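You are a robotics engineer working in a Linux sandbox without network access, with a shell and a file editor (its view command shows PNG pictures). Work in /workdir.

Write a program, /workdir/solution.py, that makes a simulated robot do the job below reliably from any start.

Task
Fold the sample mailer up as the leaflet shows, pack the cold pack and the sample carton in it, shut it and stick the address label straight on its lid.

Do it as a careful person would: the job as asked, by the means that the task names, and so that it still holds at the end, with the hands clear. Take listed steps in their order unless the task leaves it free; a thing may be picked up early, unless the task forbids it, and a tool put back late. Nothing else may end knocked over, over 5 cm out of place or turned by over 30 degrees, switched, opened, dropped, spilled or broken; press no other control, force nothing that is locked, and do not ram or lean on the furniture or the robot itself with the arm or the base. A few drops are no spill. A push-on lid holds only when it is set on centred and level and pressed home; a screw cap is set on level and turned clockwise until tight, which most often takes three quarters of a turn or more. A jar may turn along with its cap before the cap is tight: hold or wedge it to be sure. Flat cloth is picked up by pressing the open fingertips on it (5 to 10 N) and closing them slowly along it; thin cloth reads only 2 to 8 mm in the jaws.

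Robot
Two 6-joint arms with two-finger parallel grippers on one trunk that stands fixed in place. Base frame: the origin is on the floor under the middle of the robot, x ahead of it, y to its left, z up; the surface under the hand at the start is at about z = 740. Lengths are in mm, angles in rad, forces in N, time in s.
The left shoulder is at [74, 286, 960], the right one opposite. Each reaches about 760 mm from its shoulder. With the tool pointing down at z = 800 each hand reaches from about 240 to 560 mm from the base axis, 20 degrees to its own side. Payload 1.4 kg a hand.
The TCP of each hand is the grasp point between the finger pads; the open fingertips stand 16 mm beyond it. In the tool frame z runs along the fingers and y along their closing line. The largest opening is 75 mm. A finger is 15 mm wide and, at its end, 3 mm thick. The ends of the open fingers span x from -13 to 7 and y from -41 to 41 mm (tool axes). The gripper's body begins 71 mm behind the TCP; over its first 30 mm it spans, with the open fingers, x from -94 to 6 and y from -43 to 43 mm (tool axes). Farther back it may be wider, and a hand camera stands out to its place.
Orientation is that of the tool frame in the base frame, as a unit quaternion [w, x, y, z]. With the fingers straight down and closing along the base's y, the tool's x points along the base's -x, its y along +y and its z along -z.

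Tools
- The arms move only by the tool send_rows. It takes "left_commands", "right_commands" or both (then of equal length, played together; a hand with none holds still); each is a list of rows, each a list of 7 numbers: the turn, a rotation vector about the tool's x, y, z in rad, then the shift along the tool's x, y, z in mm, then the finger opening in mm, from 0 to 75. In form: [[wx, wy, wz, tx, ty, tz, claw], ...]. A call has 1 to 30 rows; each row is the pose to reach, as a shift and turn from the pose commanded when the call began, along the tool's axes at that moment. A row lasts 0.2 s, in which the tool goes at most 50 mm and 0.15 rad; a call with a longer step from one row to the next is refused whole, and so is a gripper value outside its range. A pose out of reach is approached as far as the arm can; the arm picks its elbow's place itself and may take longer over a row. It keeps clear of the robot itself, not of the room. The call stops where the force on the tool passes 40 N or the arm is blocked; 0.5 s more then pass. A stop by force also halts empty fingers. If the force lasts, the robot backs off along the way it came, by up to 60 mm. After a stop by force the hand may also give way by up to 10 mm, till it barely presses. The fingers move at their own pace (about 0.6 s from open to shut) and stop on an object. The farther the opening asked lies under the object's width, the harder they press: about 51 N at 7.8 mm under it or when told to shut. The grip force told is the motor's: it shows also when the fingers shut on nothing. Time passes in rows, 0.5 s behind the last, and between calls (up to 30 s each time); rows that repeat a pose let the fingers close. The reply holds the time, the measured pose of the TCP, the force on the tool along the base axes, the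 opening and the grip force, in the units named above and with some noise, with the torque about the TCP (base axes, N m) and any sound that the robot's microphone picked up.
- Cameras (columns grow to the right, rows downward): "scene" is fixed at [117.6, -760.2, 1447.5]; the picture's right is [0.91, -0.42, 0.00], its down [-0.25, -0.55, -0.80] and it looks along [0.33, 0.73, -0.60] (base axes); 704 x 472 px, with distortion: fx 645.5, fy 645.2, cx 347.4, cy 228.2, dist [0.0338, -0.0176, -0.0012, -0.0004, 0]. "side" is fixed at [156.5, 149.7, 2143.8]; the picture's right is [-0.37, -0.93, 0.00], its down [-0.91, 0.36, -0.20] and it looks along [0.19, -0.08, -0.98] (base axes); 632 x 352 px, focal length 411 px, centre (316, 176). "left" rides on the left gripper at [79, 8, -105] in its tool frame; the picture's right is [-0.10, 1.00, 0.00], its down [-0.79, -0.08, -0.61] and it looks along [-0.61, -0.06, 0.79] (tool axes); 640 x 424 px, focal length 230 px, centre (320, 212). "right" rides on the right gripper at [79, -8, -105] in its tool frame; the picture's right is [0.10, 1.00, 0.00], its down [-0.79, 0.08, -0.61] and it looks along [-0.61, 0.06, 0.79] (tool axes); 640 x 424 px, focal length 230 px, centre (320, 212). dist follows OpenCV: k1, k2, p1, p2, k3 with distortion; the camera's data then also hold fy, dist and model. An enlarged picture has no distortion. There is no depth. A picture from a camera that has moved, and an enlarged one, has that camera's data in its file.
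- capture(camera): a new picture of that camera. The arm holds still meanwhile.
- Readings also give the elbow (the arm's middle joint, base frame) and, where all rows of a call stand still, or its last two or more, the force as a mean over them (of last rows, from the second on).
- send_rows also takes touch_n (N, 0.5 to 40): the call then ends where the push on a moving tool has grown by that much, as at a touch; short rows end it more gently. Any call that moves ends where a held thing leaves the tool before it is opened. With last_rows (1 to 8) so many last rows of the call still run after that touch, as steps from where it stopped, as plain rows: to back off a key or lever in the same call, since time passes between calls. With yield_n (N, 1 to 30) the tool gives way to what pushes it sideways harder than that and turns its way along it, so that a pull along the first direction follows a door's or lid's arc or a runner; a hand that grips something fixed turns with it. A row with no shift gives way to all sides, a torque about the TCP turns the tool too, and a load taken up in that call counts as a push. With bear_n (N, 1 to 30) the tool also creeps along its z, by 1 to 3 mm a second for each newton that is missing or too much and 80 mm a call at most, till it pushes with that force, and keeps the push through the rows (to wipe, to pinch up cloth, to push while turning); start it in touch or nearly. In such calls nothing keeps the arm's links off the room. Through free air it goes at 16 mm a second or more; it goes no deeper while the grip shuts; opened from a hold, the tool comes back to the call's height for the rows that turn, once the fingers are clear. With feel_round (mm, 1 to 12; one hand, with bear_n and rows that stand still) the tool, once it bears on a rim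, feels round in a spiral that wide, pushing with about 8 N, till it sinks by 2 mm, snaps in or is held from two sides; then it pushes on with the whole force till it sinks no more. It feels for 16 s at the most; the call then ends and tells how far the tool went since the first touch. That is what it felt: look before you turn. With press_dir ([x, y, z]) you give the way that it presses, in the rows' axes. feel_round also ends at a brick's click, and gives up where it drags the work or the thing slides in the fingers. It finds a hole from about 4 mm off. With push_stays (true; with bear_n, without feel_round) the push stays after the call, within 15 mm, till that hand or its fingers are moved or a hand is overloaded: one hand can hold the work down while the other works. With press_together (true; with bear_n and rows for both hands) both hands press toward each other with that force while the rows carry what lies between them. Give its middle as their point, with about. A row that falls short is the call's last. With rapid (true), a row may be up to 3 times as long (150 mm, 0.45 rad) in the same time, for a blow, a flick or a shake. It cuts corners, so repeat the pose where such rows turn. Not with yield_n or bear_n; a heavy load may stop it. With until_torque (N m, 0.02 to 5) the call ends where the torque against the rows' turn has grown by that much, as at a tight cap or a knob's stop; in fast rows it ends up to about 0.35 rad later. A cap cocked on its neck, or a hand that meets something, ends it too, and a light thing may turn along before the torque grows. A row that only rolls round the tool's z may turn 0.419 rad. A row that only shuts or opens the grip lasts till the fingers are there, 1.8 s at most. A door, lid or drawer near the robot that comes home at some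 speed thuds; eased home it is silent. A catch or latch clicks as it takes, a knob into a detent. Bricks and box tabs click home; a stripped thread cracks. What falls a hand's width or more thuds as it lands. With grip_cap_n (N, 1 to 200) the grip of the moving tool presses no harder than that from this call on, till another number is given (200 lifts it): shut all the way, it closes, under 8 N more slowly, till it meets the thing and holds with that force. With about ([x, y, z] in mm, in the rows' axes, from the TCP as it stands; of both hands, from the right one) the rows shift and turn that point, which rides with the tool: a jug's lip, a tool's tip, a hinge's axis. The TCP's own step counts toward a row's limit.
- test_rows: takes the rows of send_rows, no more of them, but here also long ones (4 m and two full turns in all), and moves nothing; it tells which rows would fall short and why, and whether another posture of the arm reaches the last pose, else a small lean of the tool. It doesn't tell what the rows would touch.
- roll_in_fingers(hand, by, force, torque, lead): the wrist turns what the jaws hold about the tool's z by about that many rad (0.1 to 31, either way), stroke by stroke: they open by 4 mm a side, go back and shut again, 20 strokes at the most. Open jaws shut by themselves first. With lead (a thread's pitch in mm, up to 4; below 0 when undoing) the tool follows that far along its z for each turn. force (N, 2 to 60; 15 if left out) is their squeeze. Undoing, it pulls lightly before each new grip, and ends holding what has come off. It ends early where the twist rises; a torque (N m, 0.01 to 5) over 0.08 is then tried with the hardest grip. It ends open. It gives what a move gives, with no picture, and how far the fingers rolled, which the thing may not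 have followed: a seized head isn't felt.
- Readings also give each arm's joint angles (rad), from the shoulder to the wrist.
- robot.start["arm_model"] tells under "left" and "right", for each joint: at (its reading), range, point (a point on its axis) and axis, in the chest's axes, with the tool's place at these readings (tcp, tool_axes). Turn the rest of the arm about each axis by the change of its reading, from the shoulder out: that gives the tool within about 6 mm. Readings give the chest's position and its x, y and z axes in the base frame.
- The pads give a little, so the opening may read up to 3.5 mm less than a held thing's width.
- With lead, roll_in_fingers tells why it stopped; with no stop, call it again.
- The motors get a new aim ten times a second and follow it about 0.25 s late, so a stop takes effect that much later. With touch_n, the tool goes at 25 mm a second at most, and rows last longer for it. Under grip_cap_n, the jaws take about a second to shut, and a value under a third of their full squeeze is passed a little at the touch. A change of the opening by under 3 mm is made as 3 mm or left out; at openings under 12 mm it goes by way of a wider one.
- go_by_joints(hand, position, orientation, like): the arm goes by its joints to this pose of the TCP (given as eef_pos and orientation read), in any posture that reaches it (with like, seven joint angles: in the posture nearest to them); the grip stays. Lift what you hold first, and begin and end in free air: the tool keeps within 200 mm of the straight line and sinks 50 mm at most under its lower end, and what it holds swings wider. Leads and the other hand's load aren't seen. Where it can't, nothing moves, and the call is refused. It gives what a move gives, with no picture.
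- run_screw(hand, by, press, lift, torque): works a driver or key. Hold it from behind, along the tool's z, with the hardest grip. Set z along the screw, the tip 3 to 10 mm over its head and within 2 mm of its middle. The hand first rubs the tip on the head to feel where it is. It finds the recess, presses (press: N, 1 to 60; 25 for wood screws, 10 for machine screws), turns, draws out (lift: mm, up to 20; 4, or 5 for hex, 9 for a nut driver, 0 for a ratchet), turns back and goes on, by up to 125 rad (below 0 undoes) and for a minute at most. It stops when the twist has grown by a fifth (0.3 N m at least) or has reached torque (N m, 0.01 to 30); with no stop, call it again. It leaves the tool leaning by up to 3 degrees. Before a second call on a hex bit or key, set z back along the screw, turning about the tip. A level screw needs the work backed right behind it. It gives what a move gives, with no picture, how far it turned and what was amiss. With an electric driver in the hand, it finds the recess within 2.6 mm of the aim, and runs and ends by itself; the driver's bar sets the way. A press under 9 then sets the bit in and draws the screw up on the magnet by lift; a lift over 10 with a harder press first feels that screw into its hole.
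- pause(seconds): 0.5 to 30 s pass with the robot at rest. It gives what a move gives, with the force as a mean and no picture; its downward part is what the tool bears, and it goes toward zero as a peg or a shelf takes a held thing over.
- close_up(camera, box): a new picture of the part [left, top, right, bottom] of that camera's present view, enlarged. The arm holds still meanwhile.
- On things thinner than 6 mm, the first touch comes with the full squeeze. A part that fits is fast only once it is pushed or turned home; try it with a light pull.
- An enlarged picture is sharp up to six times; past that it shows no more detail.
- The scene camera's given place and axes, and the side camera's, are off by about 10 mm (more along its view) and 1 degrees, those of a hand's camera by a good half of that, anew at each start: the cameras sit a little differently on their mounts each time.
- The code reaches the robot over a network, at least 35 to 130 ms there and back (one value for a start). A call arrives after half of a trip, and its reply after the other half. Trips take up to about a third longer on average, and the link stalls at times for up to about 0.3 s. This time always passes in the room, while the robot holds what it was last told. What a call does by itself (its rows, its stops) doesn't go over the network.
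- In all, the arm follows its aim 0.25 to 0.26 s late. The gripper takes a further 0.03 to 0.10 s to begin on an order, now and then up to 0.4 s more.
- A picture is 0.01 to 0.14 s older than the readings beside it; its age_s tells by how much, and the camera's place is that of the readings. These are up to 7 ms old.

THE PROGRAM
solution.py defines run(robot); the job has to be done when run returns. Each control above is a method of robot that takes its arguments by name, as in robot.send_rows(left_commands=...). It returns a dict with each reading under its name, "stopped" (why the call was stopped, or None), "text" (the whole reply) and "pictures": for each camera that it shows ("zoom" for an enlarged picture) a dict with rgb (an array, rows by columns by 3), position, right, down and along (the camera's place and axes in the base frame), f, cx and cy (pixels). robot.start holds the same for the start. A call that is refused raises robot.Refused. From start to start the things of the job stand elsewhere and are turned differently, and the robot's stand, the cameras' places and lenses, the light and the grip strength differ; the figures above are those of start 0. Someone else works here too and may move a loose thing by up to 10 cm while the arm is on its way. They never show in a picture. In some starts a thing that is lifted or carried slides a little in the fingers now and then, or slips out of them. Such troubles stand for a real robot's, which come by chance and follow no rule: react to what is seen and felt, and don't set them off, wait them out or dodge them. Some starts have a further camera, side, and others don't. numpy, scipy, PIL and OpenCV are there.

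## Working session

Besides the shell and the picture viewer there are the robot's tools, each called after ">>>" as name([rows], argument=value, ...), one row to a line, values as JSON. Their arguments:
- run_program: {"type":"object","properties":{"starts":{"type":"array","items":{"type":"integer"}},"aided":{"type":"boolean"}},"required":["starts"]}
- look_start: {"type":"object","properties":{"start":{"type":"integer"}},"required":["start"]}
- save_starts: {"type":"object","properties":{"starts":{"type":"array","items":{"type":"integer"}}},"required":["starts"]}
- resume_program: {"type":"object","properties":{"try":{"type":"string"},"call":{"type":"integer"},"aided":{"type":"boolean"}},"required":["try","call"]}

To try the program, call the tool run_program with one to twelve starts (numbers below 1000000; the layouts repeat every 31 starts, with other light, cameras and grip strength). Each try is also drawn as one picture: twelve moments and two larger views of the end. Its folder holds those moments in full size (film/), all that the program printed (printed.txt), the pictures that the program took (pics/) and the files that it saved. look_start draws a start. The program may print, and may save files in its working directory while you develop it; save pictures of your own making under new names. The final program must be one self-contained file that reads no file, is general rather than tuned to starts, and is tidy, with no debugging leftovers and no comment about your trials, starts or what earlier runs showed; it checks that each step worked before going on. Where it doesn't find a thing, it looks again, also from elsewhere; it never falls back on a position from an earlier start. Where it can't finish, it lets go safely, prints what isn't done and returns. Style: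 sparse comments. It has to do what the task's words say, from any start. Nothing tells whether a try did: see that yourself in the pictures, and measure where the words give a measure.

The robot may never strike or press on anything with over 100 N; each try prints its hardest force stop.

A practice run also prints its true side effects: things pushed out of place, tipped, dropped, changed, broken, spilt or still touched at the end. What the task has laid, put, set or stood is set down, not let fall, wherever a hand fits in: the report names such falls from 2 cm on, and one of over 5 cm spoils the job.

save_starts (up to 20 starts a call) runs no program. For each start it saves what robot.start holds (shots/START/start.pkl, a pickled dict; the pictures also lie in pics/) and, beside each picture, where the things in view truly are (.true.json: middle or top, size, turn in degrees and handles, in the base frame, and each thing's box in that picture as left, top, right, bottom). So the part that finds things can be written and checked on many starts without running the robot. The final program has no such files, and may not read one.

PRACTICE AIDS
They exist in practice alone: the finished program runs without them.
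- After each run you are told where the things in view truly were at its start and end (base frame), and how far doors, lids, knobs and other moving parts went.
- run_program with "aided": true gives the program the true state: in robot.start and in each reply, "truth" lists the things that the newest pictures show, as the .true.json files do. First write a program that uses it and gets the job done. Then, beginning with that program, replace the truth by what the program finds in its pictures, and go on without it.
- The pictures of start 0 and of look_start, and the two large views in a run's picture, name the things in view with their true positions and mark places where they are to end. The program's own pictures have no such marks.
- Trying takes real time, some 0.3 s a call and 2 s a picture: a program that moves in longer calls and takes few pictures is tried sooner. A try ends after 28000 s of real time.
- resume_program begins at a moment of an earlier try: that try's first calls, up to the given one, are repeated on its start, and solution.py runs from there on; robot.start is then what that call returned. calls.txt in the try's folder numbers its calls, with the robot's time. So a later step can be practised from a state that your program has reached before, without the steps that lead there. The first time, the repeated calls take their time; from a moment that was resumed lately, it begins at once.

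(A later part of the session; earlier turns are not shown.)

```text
truly, parts that move: sample mailer right outer wall turns from 90 (shut) to 0 (open) degrees: -0 at the start, -0 to 90.5 on the way, 89.6 at the end; sample mailer right wall top turns from 90 (shut) to 0 (open) degrees: 0 at the start, -0.3 to 99.5 on the way, 91.4 at the end; sample mailer right back ear turns from 90 (shut) to 0 (open) degrees: 0 at the start, -33.7 to 172 on the way, 89.5 at the end; sample mailer right front ear turns from 90 (shut) to 0 (open) degrees: -0 at the start, -0 to 172 on the way, 89.5 at the end; sample mailer right inner wall turns from 90 (shut) to 0 (open) degrees: 0 at the start, 0 to 105.7 on the way, 87.9 at the end; sample mailer back wall turns from 90 (shut) to 0 (open) degrees: -0 at the start, -2.6 to 149.4 on the way, 90.9 at the end; sample mailer front wall turns from 90 (shut) to 0 (open) degrees: 0 at the start, 0 to 90.7 on the way, 89.4 at the end; sample mailer right lid wing turns from 90 (shut) to 0 (open) degrees: 0 at the start, 0 to 151.1 on the way, 89 at the end

start 206: the program ran to its end; ended at 1655 s after 829 calls; force stops 0; side effects: none; picture: runs/122_start206/film.png
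truly, at the start (base frame, mm): sample mailer middle [343.0, 57.0, 741.0], turned -73.0 degrees; cold pack middle [351.0, 457.0, 749.0], turned -21.0 degrees; sample mailer inside top [347.0, 58.0, 743.0], turned -73.0 degrees; sample carton middle [505.0, 362.0, 749.0], turned -180.0 degrees; address label middle [302.0, -342.0, 816.0], turned -54.0 degrees; sample mailer right front ear middle [291.0, -76.0, 741.0], turned to -0.0 degrees (shut 90.0, open 0.0); sample mailer front wall middle [257.0, 30.0, 741.0], turned to 0.0 degrees (shut 90.0, open 0.0); sample mailer left inner wall middle [287.0, 237.0, 741.0], turned to 0.0 degrees (shut 90.0, open 0.0); sample mailer left wall top middle [297.0, 205.0, 741.0], turned to 0.0 degrees (shut 90.0, open 0.0); sample mailer right outer wall middle [379.0, -58.0, 741.0], turned to -0.0 degrees (shut 90.0, open 0.0); sample mailer left outer wall middle [308.0, 171.0, 741.0], turned to -0.0 degrees (shut 90.0, open 0.0); sample mailer right wall top middle [389.0, -91.0, 741.0], turned to 0.0 degrees (shut 90.0, open 0.0); sample mailer left back ear middle [395.0, 189.0, 741.0], turned to 0.0 degrees (shut 90.0, open 0.0); sample mailer right inner wall middle [399.0, -124.0, 741.0], turned to 0.0 degrees (shut 90.0, open 0.0); sample mailer left front ear middle [225.0, 136.0, 741.0], turned to -0.0 degrees (shut 90.0, open 0.0); sample mailer right back ear middle [461.0, -23.0, 741.0], turned to 0.0 degrees (shut 90.0, open 0.0)
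truly, at the end (base frame, mm): sample mailer middle [391.0, 112.0, 741.0], turned -78.0 degrees; cold pack middle [403.0, 74.0, 752.0], turned 11.0 degrees; sample mailer inside top [395.0, 113.0, 743.0], turned -78.0 degrees; sample carton middle [393.0, 142.0, 752.0], turned -169.0 degrees; address label middle [391.0, 98.0, 804.0], turned -76.0 degrees; label feeder middle [352.0, -306.0, 777.0], turned -54.0 degrees; sample mailer left wall top middle [374.0, 196.0, 805.0], turned to 89.6 degrees (shut 90.0, open 0.0); sample mailer left front ear middle [342.0, 189.0, 772.0], turned to 89.5 degrees (shut 90.0, open 0.0); sample mailer left outer wall middle [374.0, 199.0, 773.0], turned to 89.6 degrees (shut 90.0, open 0.0); sample mailer left inner wall middle [375.0, 192.0, 774.0], turned to 89.8 degrees (shut 90.0, open 0.0); sample mailer left lid wing middle [378.0, 183.0, 779.0], turned to 103.1 degrees (shut 90.0, open 0.0); sample mailer left back ear middle [406.0, 202.0, 771.0], turned to 89.5 degrees (shut 90.0, open 0.0); sample mailer lid middle [392.0, 112.0, 802.0], turned to 91.3 degrees (shut 90.0, open 0.0); sample mailer front wall middle [333.0, 100.0, 773.0], turned to 89.4 degrees (shut 90.0, open 0.0); sample mailer tuck flap middle [336.0, 101.0, 772.0], turned to 88.3 degrees (shut 90.0, open 0.0)
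truly, parts that move: sample mailer right front ear turns from 90 (shut) to 0 (open) degrees: -0 at the start, -0 to 172 on the way, 89.5 at the end; sample mailer front wall turns from 90 (shut) to 0 (open) degrees: 0 at the start, 0 to 91.6 on the way, 89.4 at the end; sample mailer left inner wall turns from 90 (shut) to 0 (open) degrees: 0 at the start, 0 to 110.4 on the way, 89.8 at the end; sample mailer left wall top turns from 90 (shut) to 0 (open) degrees: 0 at the start, 0 to 98.7 on the way, 89.6 at the end; sample mailer right outer wall turns from 90 (shut) to 0 (open) degrees: -0 at the start, -0 to 90.5 on the way, 89.6 at the end; sample mailer left outer wall turns from 90 (shut) to 0 (open) degrees: -0 at the start, -8.7 to 90.6 on the way, 89.6 at the end; sample mailer right wall top turns from 90 (shut) to 0 (open) degrees: 0 at the start, -0.3 to 99.5 on the way, 89.1 at the end; sample mailer left back ear turns from 90 (shut) to 0 (open) degrees: 0 at the start, -28 to 172 on the way, 89.5 at the end

start 207: the program ran to its end; ended at 1440 s after 763 calls; force stops 0; side effects: none; picture: runs/122_start207/film.png
truly, at the start (base frame, mm): sample mailer middle [446.0, 136.0, 741.0], turned 27.0 degrees; cold pack middle [619.0, 505.0, 749.0], turned 152.0 degrees; sample mailer inside top [444.0, 139.0, 743.0], turned 27.0 degrees; sample carton middle [576.0, 373.0, 749.0], turned -179.0 degrees; address label middle [447.0, -219.0, 816.0], turned -126.0 degrees; sample mailer left lid wing middle [274.0, 250.0, 741.0], turned to 0.0 degrees (shut 90.0, open 0.0); sample mailer lid middle [364.0, 295.0, 741.0], turned to -0.0 degrees (shut 90.0, open 0.0); sample mailer tuck flap middle [325.0, 371.0, 741.0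], turned to -0.0 degrees (shut 90.0, open 0.0); sample mailer left inner wall middle [277.0, 49.0, 741.0], turned to -0.0 degrees (shut 90.0, open 0.0); sample mailer left wall top middle [308.0, 65.0, 741.0], turned to -0.0 degrees (shut 90.0, open 0.0); sample mailer back wall middle [404.0, 216.0, 741.0], turned to -0.0 degrees (shut 90.0, open 0.0); sample mailer left back ear middle [306.0, 164.0, 741.0], turned to 0.0 degrees (shut 90.0, open 0.0); sample mailer left outer wall middle [339.0, 81.0, 741.0], turned to -0.0 degrees (shut 90.0, open 0.0); sample mailer right lid wing middle [453.0, 342.0, 741.0], turned to 0.0 degrees (shut 90.0, open 0.0); sample mailer left front ear middle [387.0, 6.0, 741.0], turned to -0.0 degrees (shut 90.0, open 0.0); sample mailer right back ear middle [504.0, 266.0, 741.0], turned to 0.0 degrees (shut 90.0, open 0.0)
truly, at the end (base frame, mm): sample mailer middle [398.0, 142.0, 741.0], turned -76.0 degrees; cold pack middle [410.0, 106.0, 752.0], turned -167.0 degrees; sample mailer inside top [402.0, 143.0, 743.0], turned -76.0 degrees; sample carton middle [397.0, 175.0, 752.0], turned -167.0 degrees; address label middle [399.0, 131.0, 804.0], turned -76.0 degrees; sample mailer left wall top middle [378.0, 225.0, 805.0], turned to 88.8 degrees (shut 90.0, open 0.0); sample mailer left front ear middle [346.0, 217.0, 772.0], turned to 89.5 degrees (shut 90.0, open 0.0); sample mailer left outer wall middle [377.0, 228.0, 773.0], turned to 89.6 degrees (shut 90.0, open 0.0); sample mailer left inner wall middle [379.0, 221.0, 774.0], turned to 90.5 degrees (shut 90.0, open 0.0); sample mailer left lid wing middle [382.0, 212.0, 779.0], turned to 103.2 degrees (shut 90.0, open 0.0); sample mailer left back ear middle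 [409.0, 233.0, 771.0], turned to 89.5 degrees (shut 90.0, open 0.0); label feeder middle [496.0, -255.0, 777.0], turned -126.0 degrees; sample mailer lid middle [398.0, 142.0, 802.0], turned to 91.5 degrees (shut 90.0, open 0.0); sample mailer front wall middle [340.0, 128.0, 773.0], turned to 89.4 degrees (shut 90.0, open 0.0); sample mailer tuck flap middle [343.0, 129.0, 772.0], turned to 88.1 degrees (shut 90.0, open 0.0); sample mailer back wall middle [455.0, 156.0, 773.0], turned to 90.8 degrees (shut 90.0, open 0.0)
truly, parts that move: sample mailer left lid wing turns from 90 (shut) to 0 (open) degrees: 0 at the start, 0 to 172 on the way, 103.2 at the end; sample mailer lid turns from 90 (shut) to 0 (open) degrees: -0 at the start, -4.7 to 91.5 on the way, 91.5 at the end; sample mailer tuck flap turns from 90 (shut) to 0 (open) degrees: -0 at the start, -0 to 133.9 on the way, 88.1 at the end; sample mailer left inner wall turns from 90 (shut) to 0 (open) degrees: -0 at the start, -0 to 112 on the way, 90.5 at the end; sample mailer left wall top turns from 90 (shut) to 0 (open) degrees: -0 at the start, -0 to 92.4 on the way, 88.8 at the end; sample mailer back wall turns from 90 (shut) to 0 (open) degrees: -0 at the start, -2 to 147.9 on the way, 90.8 at the end; sample mailer left back ear turns from 90 (shut) to 0 (open) degrees: 0 at the start, -27.6 to 172 on the way, 89.5 at the end; sample mailer left outer wall turns from 90 (shut) to 0 (open) degrees: -0 at the start, -5.5 to 90.6 on the way, 89.6 at the end

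start 208: the program ran to its end; ended at 1297 s after 636 calls; force stops 0; side effects: none; picture: runs/122_start208/film.png
truly, at the start (base frame, mm): sample mailer middle [338.0, 105.0, 741.0], turned -105.0 degrees; cold pack middle [499.0, 401.0, 749.0], turned 138.0 degrees; sample mailer inside top [342.0, 104.0, 743.0], turned -105.0 degrees; sample carton middle [540.0, 264.0, 749.0], turned 9.0 degrees; address label middle [528.0, -309.0, 816.0], turned -102.0 degrees; sample mailer right wall top middle [299.0, -45.0, 741.0], turned to 0.0 degrees (shut 90.0, open 0.0); sample mailer right inner wall middle [290.0, -78.0, 741.0], turned to 0.0 degrees (shut 90.0, open 0.0); sample mailer right outer wall middle [308.0, -11.0, 741.0], turned to -0.0 degrees (shut 90.0, open 0.0); sample mailer right front ear middle [224.0, 20.0, 741.0], turned to -0.0 degrees (shut 90.0, open 0.0); sample mailer left front ear middle [280.0, 235.0, 741.0], turned to -0.0 degrees (shut 90.0, open 0.0); sample mailer left outer wall middle [368.0, 221.0, 741.0], turned to -0.0 degrees (shut 90.0, open 0.0); sample mailer left wall top middle [377.0, 255.0, 741.0], turned to 0.0 degrees (shut 90.0, open 0.0); sample mailer left inner wall middle [386.0, 288.0, 741.0], turned to 0.0 degrees (shut 90.0, open 0.0); sample mailer right back ear middle [396.0, -25.0, 741.0], turned to 0.0 degrees (shut 90.0, open 0.0); sample mailer front wall middle [251.0, 128.0, 741.0], turned to 0.0 degrees (shut 90.0, open 0.0); sample mailer left back ear middle [453.0, 190.0, 741.0], turned to 0.0 degrees (shut 90.0, open 0.0)
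truly, at the end (base frame, mm): sample mailer middle [392.0, 82.0, 741.0], turned -79.0 degrees; cold pack middle [402.0, 46.0, 752.0], turned -170.0 degrees; sample mailer inside top [396.0, 83.0, 743.0], turned -79.0 degrees; sample carton middle [387.0, 111.0, 752.0], turned 11.0 degrees; address label middle [400.0, 66.0, 804.0], turned -80.0 degrees; sample mailer left wall top middle [375.0, 166.0, 804.0], turned to 90.6 degrees (shut 90.0, open 0.0); sample mailer left front ear middle [343.0, 160.0, 772.0], turned to 89.5 degrees (shut 90.0, open 0.0); sample mailer left outer wall middle [375.0, 169.0, 773.0], turned to 89.6 degrees (shut 90.0, open 0.0); sample mailer left inner wall middle [376.0, 162.0, 773.0], turned to 88.7 degrees (shut 90.0, open 0.0); sample mailer left lid wing middle [379.0, 153.0, 779.0], turned to 103.2 degrees (shut 90.0, open 0.0); sample mailer left back ear middle [407.0, 172.0, 771.0], turned to 89.5 degrees (shut 90.0, open 0.0); label feeder middle [588.0, -322.0, 777.0], turned -102.0 degrees; sample mailer lid middle [392.0, 82.0, 802.0], turned to 91.2 degrees (shut 90.0, open 0.0)
truly, parts that move: sample mailer right wall top turns from 90 (shut) to 0 (open) degrees: 0 at the start, -0.3 to 99.2 on the way, 90.9 at the end; sample mailer right inner wall turns from 90 (shut) to 0 (open) degrees: 0 at the start, 0 to 104.6 on the way, 88.4 at the end; sample mailer right outer wall turns from 90 (shut) to 0 (open) degrees: -0 at the start, -0 to 90.5 on the way, 89.6 at the end; sample mailer right front ear turns from 90 (shut) to 0 (open) degrees: -0 at the start, -0 to 172 on the way, 89.5 at the end; sample mailer left front ear turns from 90 (shut) to 0 (open) degrees: -0 at the start, -0 to 172 on the way,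 89.5 at the end; sample mailer left outer wall turns from 90 (shut) to 0 (open) degrees: -0 at the start, -6.5 to 90.6 on the way, 89.6 at the end; sample mailer left wall top turns from 90 (shut) to 0 (open) degrees: 0 at the start, 0 to 98.6 on the way, 90.6 at the end; sample mailer left inner wall turns from 90 (shut) to 0 (open) degrees: 0 at the start, 0 to 103.6 on the way, 88.7 at the end

start 209: the program ran to its end; ended at 1388 s after 723 calls; force stops 1, the hardest at 40 N; side effects: none; picture: runs/122_start209/film.png
truly, at the start (base frame, mm): sample mailer middle [404.0, 9.0, 741.0], turned -26.0 degrees; cold pack middle [599.0, 387.0, 749.0], turned -90.0 degrees; sample mailer inside top [405.0, 13.0, 743.0], turned -26.0 degrees; sample carton middle [439.0, 398.0, 749.0], turned 0.0 degrees; address label middle [414.0, -316.0, 816.0], turned -91.0 degrees; sample mailer left front ear middle [265.0, -23.0, 741.0], turned to -0.0 degrees (shut 90.0, open 0.0); sample mailer front wall middle [365.0, -72.0, 741.0], turned to 0.0 degrees (shut 90.0, open 0.0); sample mailer left outer wall middle [295.0, 61.0, 741.0], turned to -0.0 degrees (shut 90.0, open 0.0); sample mailer left wall top middle [264.0, 76.0, 741.0], turned to -0.0 degrees (shut 90.0, open 0.0); sample mailer left inner wall middle [233.0, 91.0, 741.0], turned to -0.0 degrees (shut 90.0, open 0.0); sample mailer right front ear middle [465.0, -120.0, 741.0], turned to -0.0 degrees (shut 90.0, open 0.0); sample mailer left back ear middle [342.0, 138.0, 741.0], turned to 0.0 degrees (shut 90.0, open 0.0); sample mailer back wall middle [443.0, 91.0, 741.0], turned to -0.0 degrees (shut 90.0, open 0.0); sample mailer right outer wall middle [512.0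, -43.0, 741.0], turned to -0.0 degrees (shut 90.0, open 0.0); sample mailer right wall top middle [543.0, -58.0, 741.0], turned to 0.0 degrees (shut 90.0, open 0.0); label feeder middle [475.0, -317.0, 777.0], turned -91.0 degrees
truly, at the end (base frame, mm): sample mailer middle [378.0, 120.0, 741.0], turned -81.0 degrees; cold pack middle [390.0, 85.0, 752.0], turned -171.0 degrees; sample mailer inside top [382.0, 121.0, 743.0], turned -81.0 degrees; sample carton middle [382.0, 150.0, 752.0], turned 9.0 degrees; address label middle [377.0, 107.0, 804.0], turned -82.0 degrees; sample mailer left wall top middle [365.0, 205.0, 805.0], turned to 88.8 degrees (shut 90.0, open 0.0); label feeder middle [473.0, -315.0, 777.0], turned -93.0 degrees; sample mailer left outer wall middle [365.0, 208.0, 773.0], turned to 89.6 degrees (shut 90.0, open 0.0); sample mailer left inner wall middle [366.0, 201.0, 774.0], turned to 90.5 degrees (shut 90.0, open 0.0); sample mailer left lid wing middle [368.0, 191.0, 779.0], turned to 103.2 degrees (shut 90.0, open 0.0); sample mailer lid middle [379.0, 121.0, 802.0], turned to 91.3 degrees (shut 90.0, open 0.0); sample mailer front wall middle [320.0, 111.0, 773.0], turned to 89.4 degrees (shut 90.0, open 0.0); sample mailer tuck flap middle [323.0, 112.0, 772.0], turned to 88.3 degrees (shut 90.0, open 0.0); sample mailer back wall middle [436.0, 130.0, 773.0], turned to 91.0 degrees (shut 90.0, open 0.0)
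truly, parts that move: sample mailer left front ear turns from 90 (shut) to 0 (open) degrees: -0 at the start, -0 to 172 on the way, 89.5 at the end; sample mailer front wall turns from 90 (shut) to 0 (open) degrees: 0 at the start, 0 to 91.5 on the way, 89.4 at the end; sample mailer left outer wall turns from 90 (shut) to 0 (open) degrees: -0 at the start, -7.7 to 90.6 on the way, 89.6 at the end; sample mailer left wall top turns from 90 (shut) to 0 (open) degrees: -0 at the start, -0 to 95.7 on the way, 88.8 at the end; sample mailer left inner wall turns from 90 (shut) to 0 (open) degrees: -0 at the start, -0 to 110.4 on the way, 90.5 at the end; sample mailer right front ear turns from 90 (shut) to 0 (open) degrees: -0 at the start, -0 to 172 on the way, 89.6 at the end; sample mailer left back ear turns from 90 (shut) to 0 (open) degrees: 0 at the start, -27.6 to 172 on the way, 89.5 at the end; sample mailer back wall turns from 90 (shut) to 0 (open) degrees: -0 at the start, -3.7 to 147.9 on the way, 91 at the end

start 210: the program ran to its end; ended at 1449 s after 764 calls; force stops 0; side effects: none; picture: runs/122_start210/film.png
truly, at the start (base frame, mm): sample mailer middle [437.0, 61.0, 741.0], turned -51.0 degrees; cold pack middle [443.0, 501.0, 749.0], turned 93.0 degrees; sample mailer inside top [440.0, 63.0, 743.0], turned -51.0 degrees; sample carton middle [307.0, 430.0, 749.0], turned -7.0 degrees; address label middle [475.0, -290.0, 816.0], turned -114.0 degrees; sample mailer left inner wall middle [319.0, 209.0, 741.0], turned to 0.0 degrees (shut 90.0, open 0.0); sample mailer front wall middle [367.0, 5.0, 741.0], turned to 0.0 degrees (shut 90.0, open 0.0); sample mailer left wall top middle [341.0, 182.0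, 741.0], turned to 0.0 degrees (shut 90.0, open 0.0); sample mailer left front ear middle [298.0, 92.0, 741.0], turned to -0.0 degrees (shut 90.0, open 0.0); sample mailer left back ear middle [438.0, 203.0, 741.0], turned to 0.0 degrees (shut 90.0, open 0.0); sample mailer left outer wall middle [362.0, 155.0, 741.0], turned to -0.0 degrees (shut 90.0, open 0.0); sample mailer right front ear middle [437.0, -82.0, 741.0], turned to -0.0 degrees (shut 90.0, open 0.0); sample mailer left lid wing middle [515.0, 252.0, 741.0], turned to 0.0 degrees (shut 90.0, open 0.0); sample mailer right outer wall middle [512.0, -33.0, 741.0], turned to -0.0 degrees (shut 90.0, open 0.0); sample mailer back wall middle [508.0, 117.0, 741.0], turned to -0.0 degrees (shut 90.0, open 0.0); sample mailer right wall top middle [534.0, -60.0, 741.0], turned to 0.0 degrees (shut 90.0, open 0.0)
truly, at the end (base frame, mm): sample mailer middle [388.0, 99.0, 741.0], turned -79.0 degrees; cold pack middle [401.0, 66.0, 752.0], turned 11.0 degrees; sample mailer inside top [392.0, 100.0, 743.0], turned -79.0 degrees; sample carton middle [390.0, 129.0, 752.0], turned 11.0 degrees; address label middle [391.0, 84.0, 804.0], turned -78.0 degrees; sample mailer left wall top middle [371.0, 182.0, 805.0], turned to 89.8 degrees (shut 90.0, open 0.0); sample mailer left front ear middle [339.0, 176.0, 772.0], turned to 89.5 degrees (shut 90.0, open 0.0); sample mailer left outer wall middle [371.0, 186.0, 773.0], turned to 89.6 degrees (shut 90.0, open 0.0); sample mailer left inner wall middle [372.0, 179.0, 774.0], turned to 89.6 degrees (shut 90.0, open 0.0); sample mailer left lid wing middle [374.0, 169.0, 779.0], turned to 103.2 degrees (shut 90.0, open 0.0); sample mailer left back ear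 middle [403.0, 189.0, 771.0], turned to 89.5 degrees (shut 90.0, open 0.0); label feeder middle [530.0, -315.0, 777.0], turned -114.0 degrees; sample mailer lid middle [388.0, 99.0, 802.0], turned to 91.2 degrees (shut 90.0, open 0.0); sample mailer front wall middle [329.0, 87.0, 773.0], turned to 89.3 degrees (shut 90.0, open 0.0); sample mailer tuck flap middle [332.0, 88.0, 772.0], turned to 88.4 degrees (shut 90.0, open 0.0)
truly, parts that move: sample mailer left inner wall turns from 90 (shut) to 0 (open) degrees: 0 at the start, 0 to 110.8 on the way, 89.6 at the end; sample mailer front wall turns from 90 (shut) to 0 (open) degrees: 0 at the start, 0 to 90.6 on the way, 89.3 at the end; sample mailer left wall top turns from 90 (shut) to 0 (open) degrees: 0 at the start, 0 to 91.8 on the way, 89.8 at the end; sample mailer left front ear turns from 90 (shut) to 0 (open) degrees: -0 at the start, -0 to 172 on the way, 89.5 at the end; sample mailer left back ear turns from 90 (shut) to 0 (open) degrees: 0 at the start, -31.7 to 172 on the way, 89.5 at the end; sample mailer left outer wall turns from 90 (shut) to 0 (open) degrees: -0 at the start, -6 to 90.6 on the way, 89.6 at the end; sample mailer right front ear turns from 90 (shut) to 0 (open) degrees: -0 at the start, -0 to 172 on the way, 89.5 at the end; sample mailer left lid wing turns from 90 (shut) to 0 (open) degrees: 0 at the start, 0 to 172 on the way, 103.2 at the end

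start 211: the program ran to its end; ended at 1412 s after 718 calls; force stops 0; side effects: none; picture: runs/122_start211/film.png
truly, at the start (base frame, mm): sample mailer middle [394.0, 57.0, 741.0], turned -34.0 degrees; cold pack middle [526.0, 418.0, 749.0], turned -110.0 degrees; sample mailer inside top [396.0, 61.0, 743.0], turned -34.0 degrees; sample carton middle [361.0, 414.0, 749.0], turned -48.0 degrees; address label middle [428.0, -335.0, 816.0], turned -73.0 degrees; sample mailer front wall middle [344.0, -18.0, 741.0], turned to 0.0 degrees (shut 90.0, open 0.0); sample mailer left lid wing middle [411.0, 263.0, 741.0], turned to 0.0 degrees (shut 90.0, open 0.0); sample mailer left front ear middle [252.0, 45.0, 741.0], turned to -0.0 degrees (shut 90.0, open 0.0); sample mailer left back ear middle [351.0, 193.0, 741.0], turned to 0.0 degrees (shut 90.0, open 0.0); sample mailer left outer wall middle [294.0, 124.0, 741.0], turned to -0.0 degrees (shut 90.0, open 0.0); sample mailer right front ear middle [437.0, -79.0, 741.0], turned to -0.0 degrees (shut 90.0, open 0.0); sample mailer left inner wall middle [237.0, 163.0, 741.0], turned to -0.0 degrees (shut 90.0, open 0.0); sample mailer left wall top middle [265.0, 144.0, 741.0], turned to -0.0 degrees (shut 90.0, open 0.0); sample mailer lid middle [494.0, 206.0, 741.0], turned to -0.0 degrees (shut 90.0, open 0.0); sample mailer back wall middle [444.0, 133.0, 741.0], turned to -0.0 degrees (shut 90.0, open 0.0); sample mailer tuck flap middle [541.0, 277.0, 741.0], turned to -0.0 degrees (shut 90.0, open 0.0)
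truly, at the end (base frame, mm): sample mailer middle [384.0, 112.0, 741.0], turned -79.0 degrees; cold pack middle [397.0, 75.0, 752.0], turned -169.0 degrees; sample mailer inside top [388.0, 113.0, 743.0], turned -79.0 degrees; sample carton middle [380.0, 141.0, 752.0], turned 11.0 degrees; address label middle [386.0, 100.0, 804.0], turned -79.0 degrees; sample mailer left wall top middle [367.0, 195.0, 805.0], turned to 90.0 degrees (shut 90.0, open 0.0); label feeder middle [486.0, -317.0, 777.0], turned -73.0 degrees; sample mailer left front ear middle [335.0, 189.0, 772.0], turned to 89.5 degrees (shut 90.0, open 0.0); sample mailer left outer wall middle [367.0, 199.0, 773.0], turned to 89.6 degrees (shut 90.0, open 0.0); sample mailer left inner wall middle [368.0, 192.0, 774.0], turned to 89.3 degrees (shut 90.0, open 0.0); sample mailer left lid wing middle [371.0, 182.0, 779.0], turned to 103.2 degrees (shut 90.0, open 0.0); sample mailer left back ear middle [399.0, 202.0, 771.0], turned to 89.5 degrees (shut 90.0, open 0.0); sample mailer lid middle [385.0, 112.0, 802.0], turned to 91.4 degrees (shut 90.0, open 0.0); sample mailer front wall middle [326.0, 100.0, 773.0], turned to 89.4 degrees (shut 90.0, open 0.0); sample mailer tuck flap middle [329.0, 101.0, 772.0], turned to 88.2 degrees (shut 90.0, open 0.0); sample mailer back wall middle [442.0, 124.0, 773.0], turned to 90.9 degrees (shut 90.0, open 0.0)
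truly, parts that move: sample mailer front wall turns from 90 (shut) to 0 (open) degrees: 0 at the start, 0 to 90.7 on the way, 89.4 at the end; sample mailer left lid wing turns from 90 (shut) to 0 (open) degrees: 0 at the start, 0 to 172 on the way, 103.2 at the end; sample mailer left front ear turns from 90 (shut) to 0 (open) degrees: -0 at the start, -0 to 172 on the way, 89.5 at the end; sample mailer left back ear turns from 90 (shut) to 0 (open) degrees: 0 at the start, -32 to 172 on the way, 89.5 at the end; sample mailer left outer wall turns from 90 (shut) to 0 (open) degrees: -0 at the start, -5.9 to 90.6 on the way, 89.6 at the end; sample mailer right front ear turns from 90 (shut) to 0 (open) degrees: -0 at the start, -0 to 172 on the way, 89.6 at the end; sample mailer left inner wall turns from 90 (shut) to 0 (open) degrees: -0 at the start, -0 to 110.9 on the way, 89.3 at the end; sample mailer left wall top turns from 90 (shut) to 0 (open) degrees: -0 at the start, -0 to 95.1 on the way, 90 at the end
```

```bash
cd /workdir && ls -la solution.py && wc -l solution.py && python -m py_compile solution.py && for d in runs/122_start*; do echo "== $d"; cat $d/printed.txt | tail -n 12; done; grep -n "open(\|pickle\|truth\|imwrite\|\.save(" solution.py
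```

```text
-rw-r--r-- 1 agent agent 131510 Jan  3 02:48 solution.py
2882 solution.py
== runs/122_start200
== runs/122_start201
== runs/122_start202
== runs/122_start203
== runs/122_start204
== runs/122_start205
== runs/122_start206
== runs/122_start207
== runs/122_start208
== runs/122_start209
== runs/122_start210
== runs/122_start211
487:    def open(self):
703:        shown = view.open() * (1 - cv2.dilate(view.mask("card"), np.ones((3, 3))))
928:        self.card, self.open = view.mask("card"), view.open()
```

```bash
cd /workdir && ls runs | tail -n 14 && ls runs/122_start209 runs/122_start209/film
```

```text
121_start21
121_start24
122_start200
122_start201
122_start202
122_start203
122_start204
122_start205
122_start206
122_start207
122_start208
122_start209
122_start210
122_start211
runs/122_start209:
calls.txt
film
film.png
pics
printed.txt
solution.py

runs/122_start209/film:
00_0s.png
01_43s.png
02_93s.png
03_153s.png
04_215s.png
05_343s.png
06_487s.png
07_755s.png
08_886s.png
09_1041s.png
10_1235s.png
11_1388s.png
```

View /workdir/runs/122_start209/film.png

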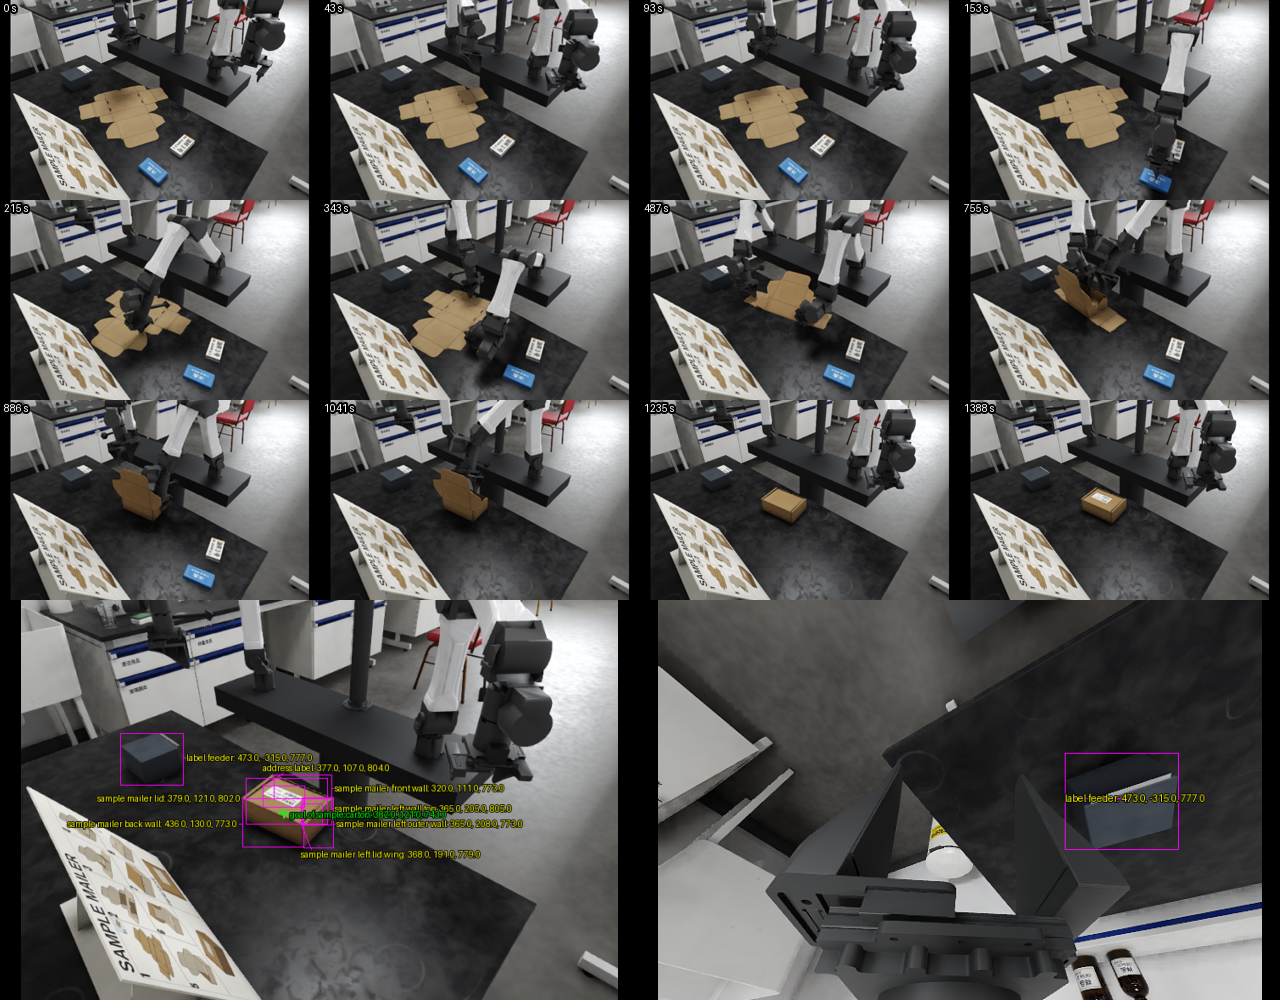

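View /workdir/runs/122_start208/film.png

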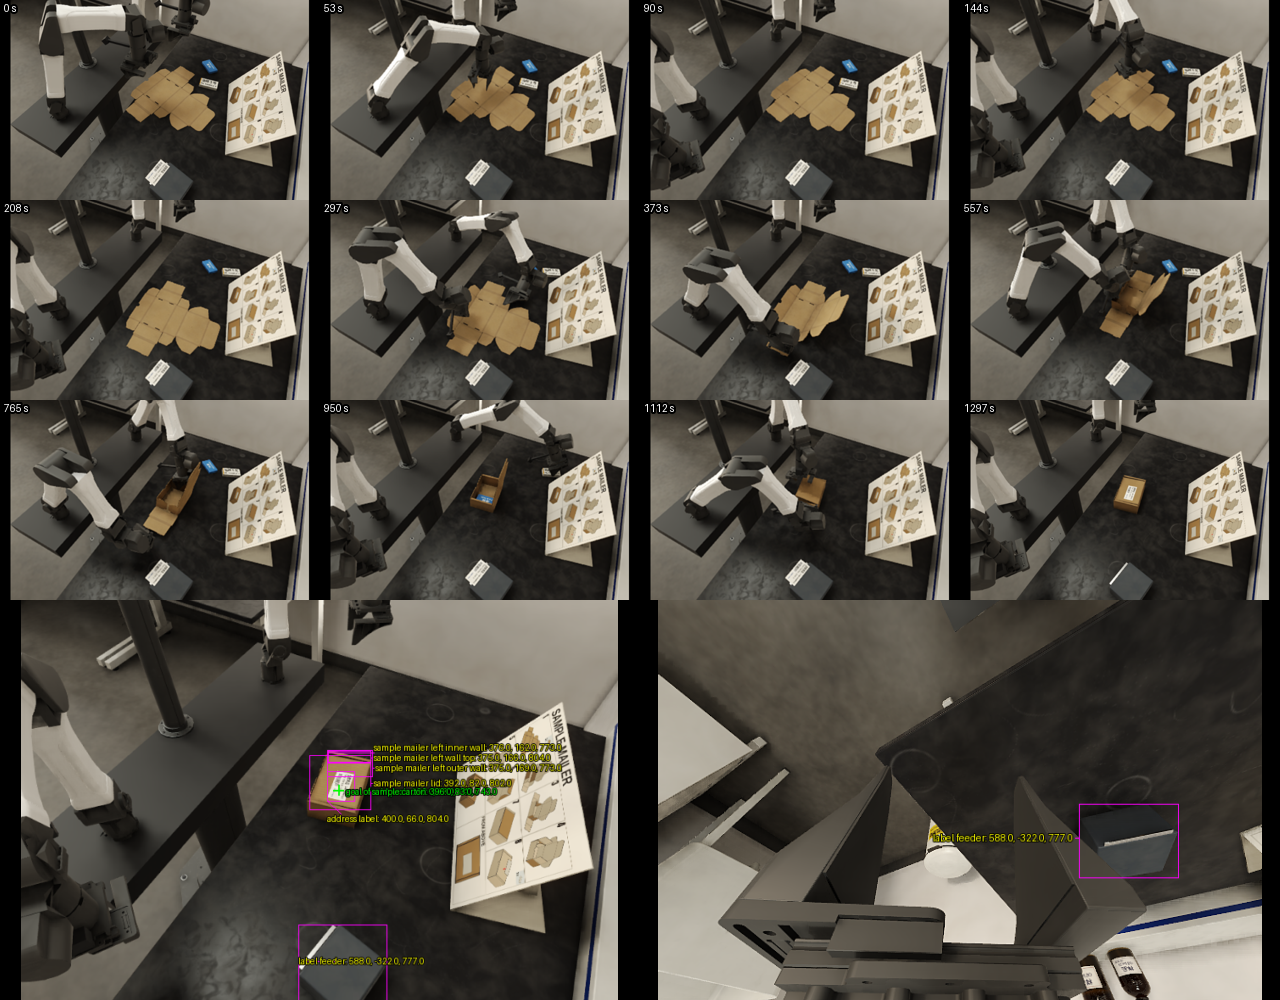

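```bash
cd /workdir && for d in runs/122_start*; do cmp -s solution.py $d/solution.py && echo "$d same" || echo "$d DIFFERS"; done; grep -n -i "stop\|force" runs/122_start209/calls.txt | head; head -n 5 runs/122_start209/calls.txt; ls -ld --time-style=full-iso runs/122_start200 runs/122_start211 start0 start0/pics/000_scene.png; ls -lt --time-style=full-iso runs | tail -n 3
```

```text
runs/122_start200 same
runs/122_start201 same
runs/122_start202 same
runs/122_start203 same
runs/122_start204 same
runs/122_start205 same
runs/122_start206 same
runs/122_start207 same
runs/122_start208 same
runs/122_start209 same
runs/122_start210 same
runs/122_start211 same
1 1.0 s go_by_joints
2 2.8 s go_by_joints
3 3.0 s close_up
4 3.2 s close_up
5 8.3 s send_rows
drwxr-xr-x 4 agent agent   4096 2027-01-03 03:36:16.360401546 +0000 runs/122_start200
drwxr-xr-x 4 agent agent   4096 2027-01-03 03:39:56.836409605 +0000 runs/122_start211
drwxr-xr-x 3 agent agent   4096 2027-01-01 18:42:39.005871427 +0000 start0
-rw-r--r-- 1 agent agent 518863 1970-01-01 00:00:00.000000000 +0000 start0/pics/000_scene.png
drwxr-xr-x 2 agent agent 4096 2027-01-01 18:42:47.512276464 +0000 007_start16
drwxr-xr-x 2 agent agent 4096 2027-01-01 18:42:47.508276464 +0000 005_start16
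drwxr-xr-x 2 agent agent 4096 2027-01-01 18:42:47.504276464 +0000 004_start16
```

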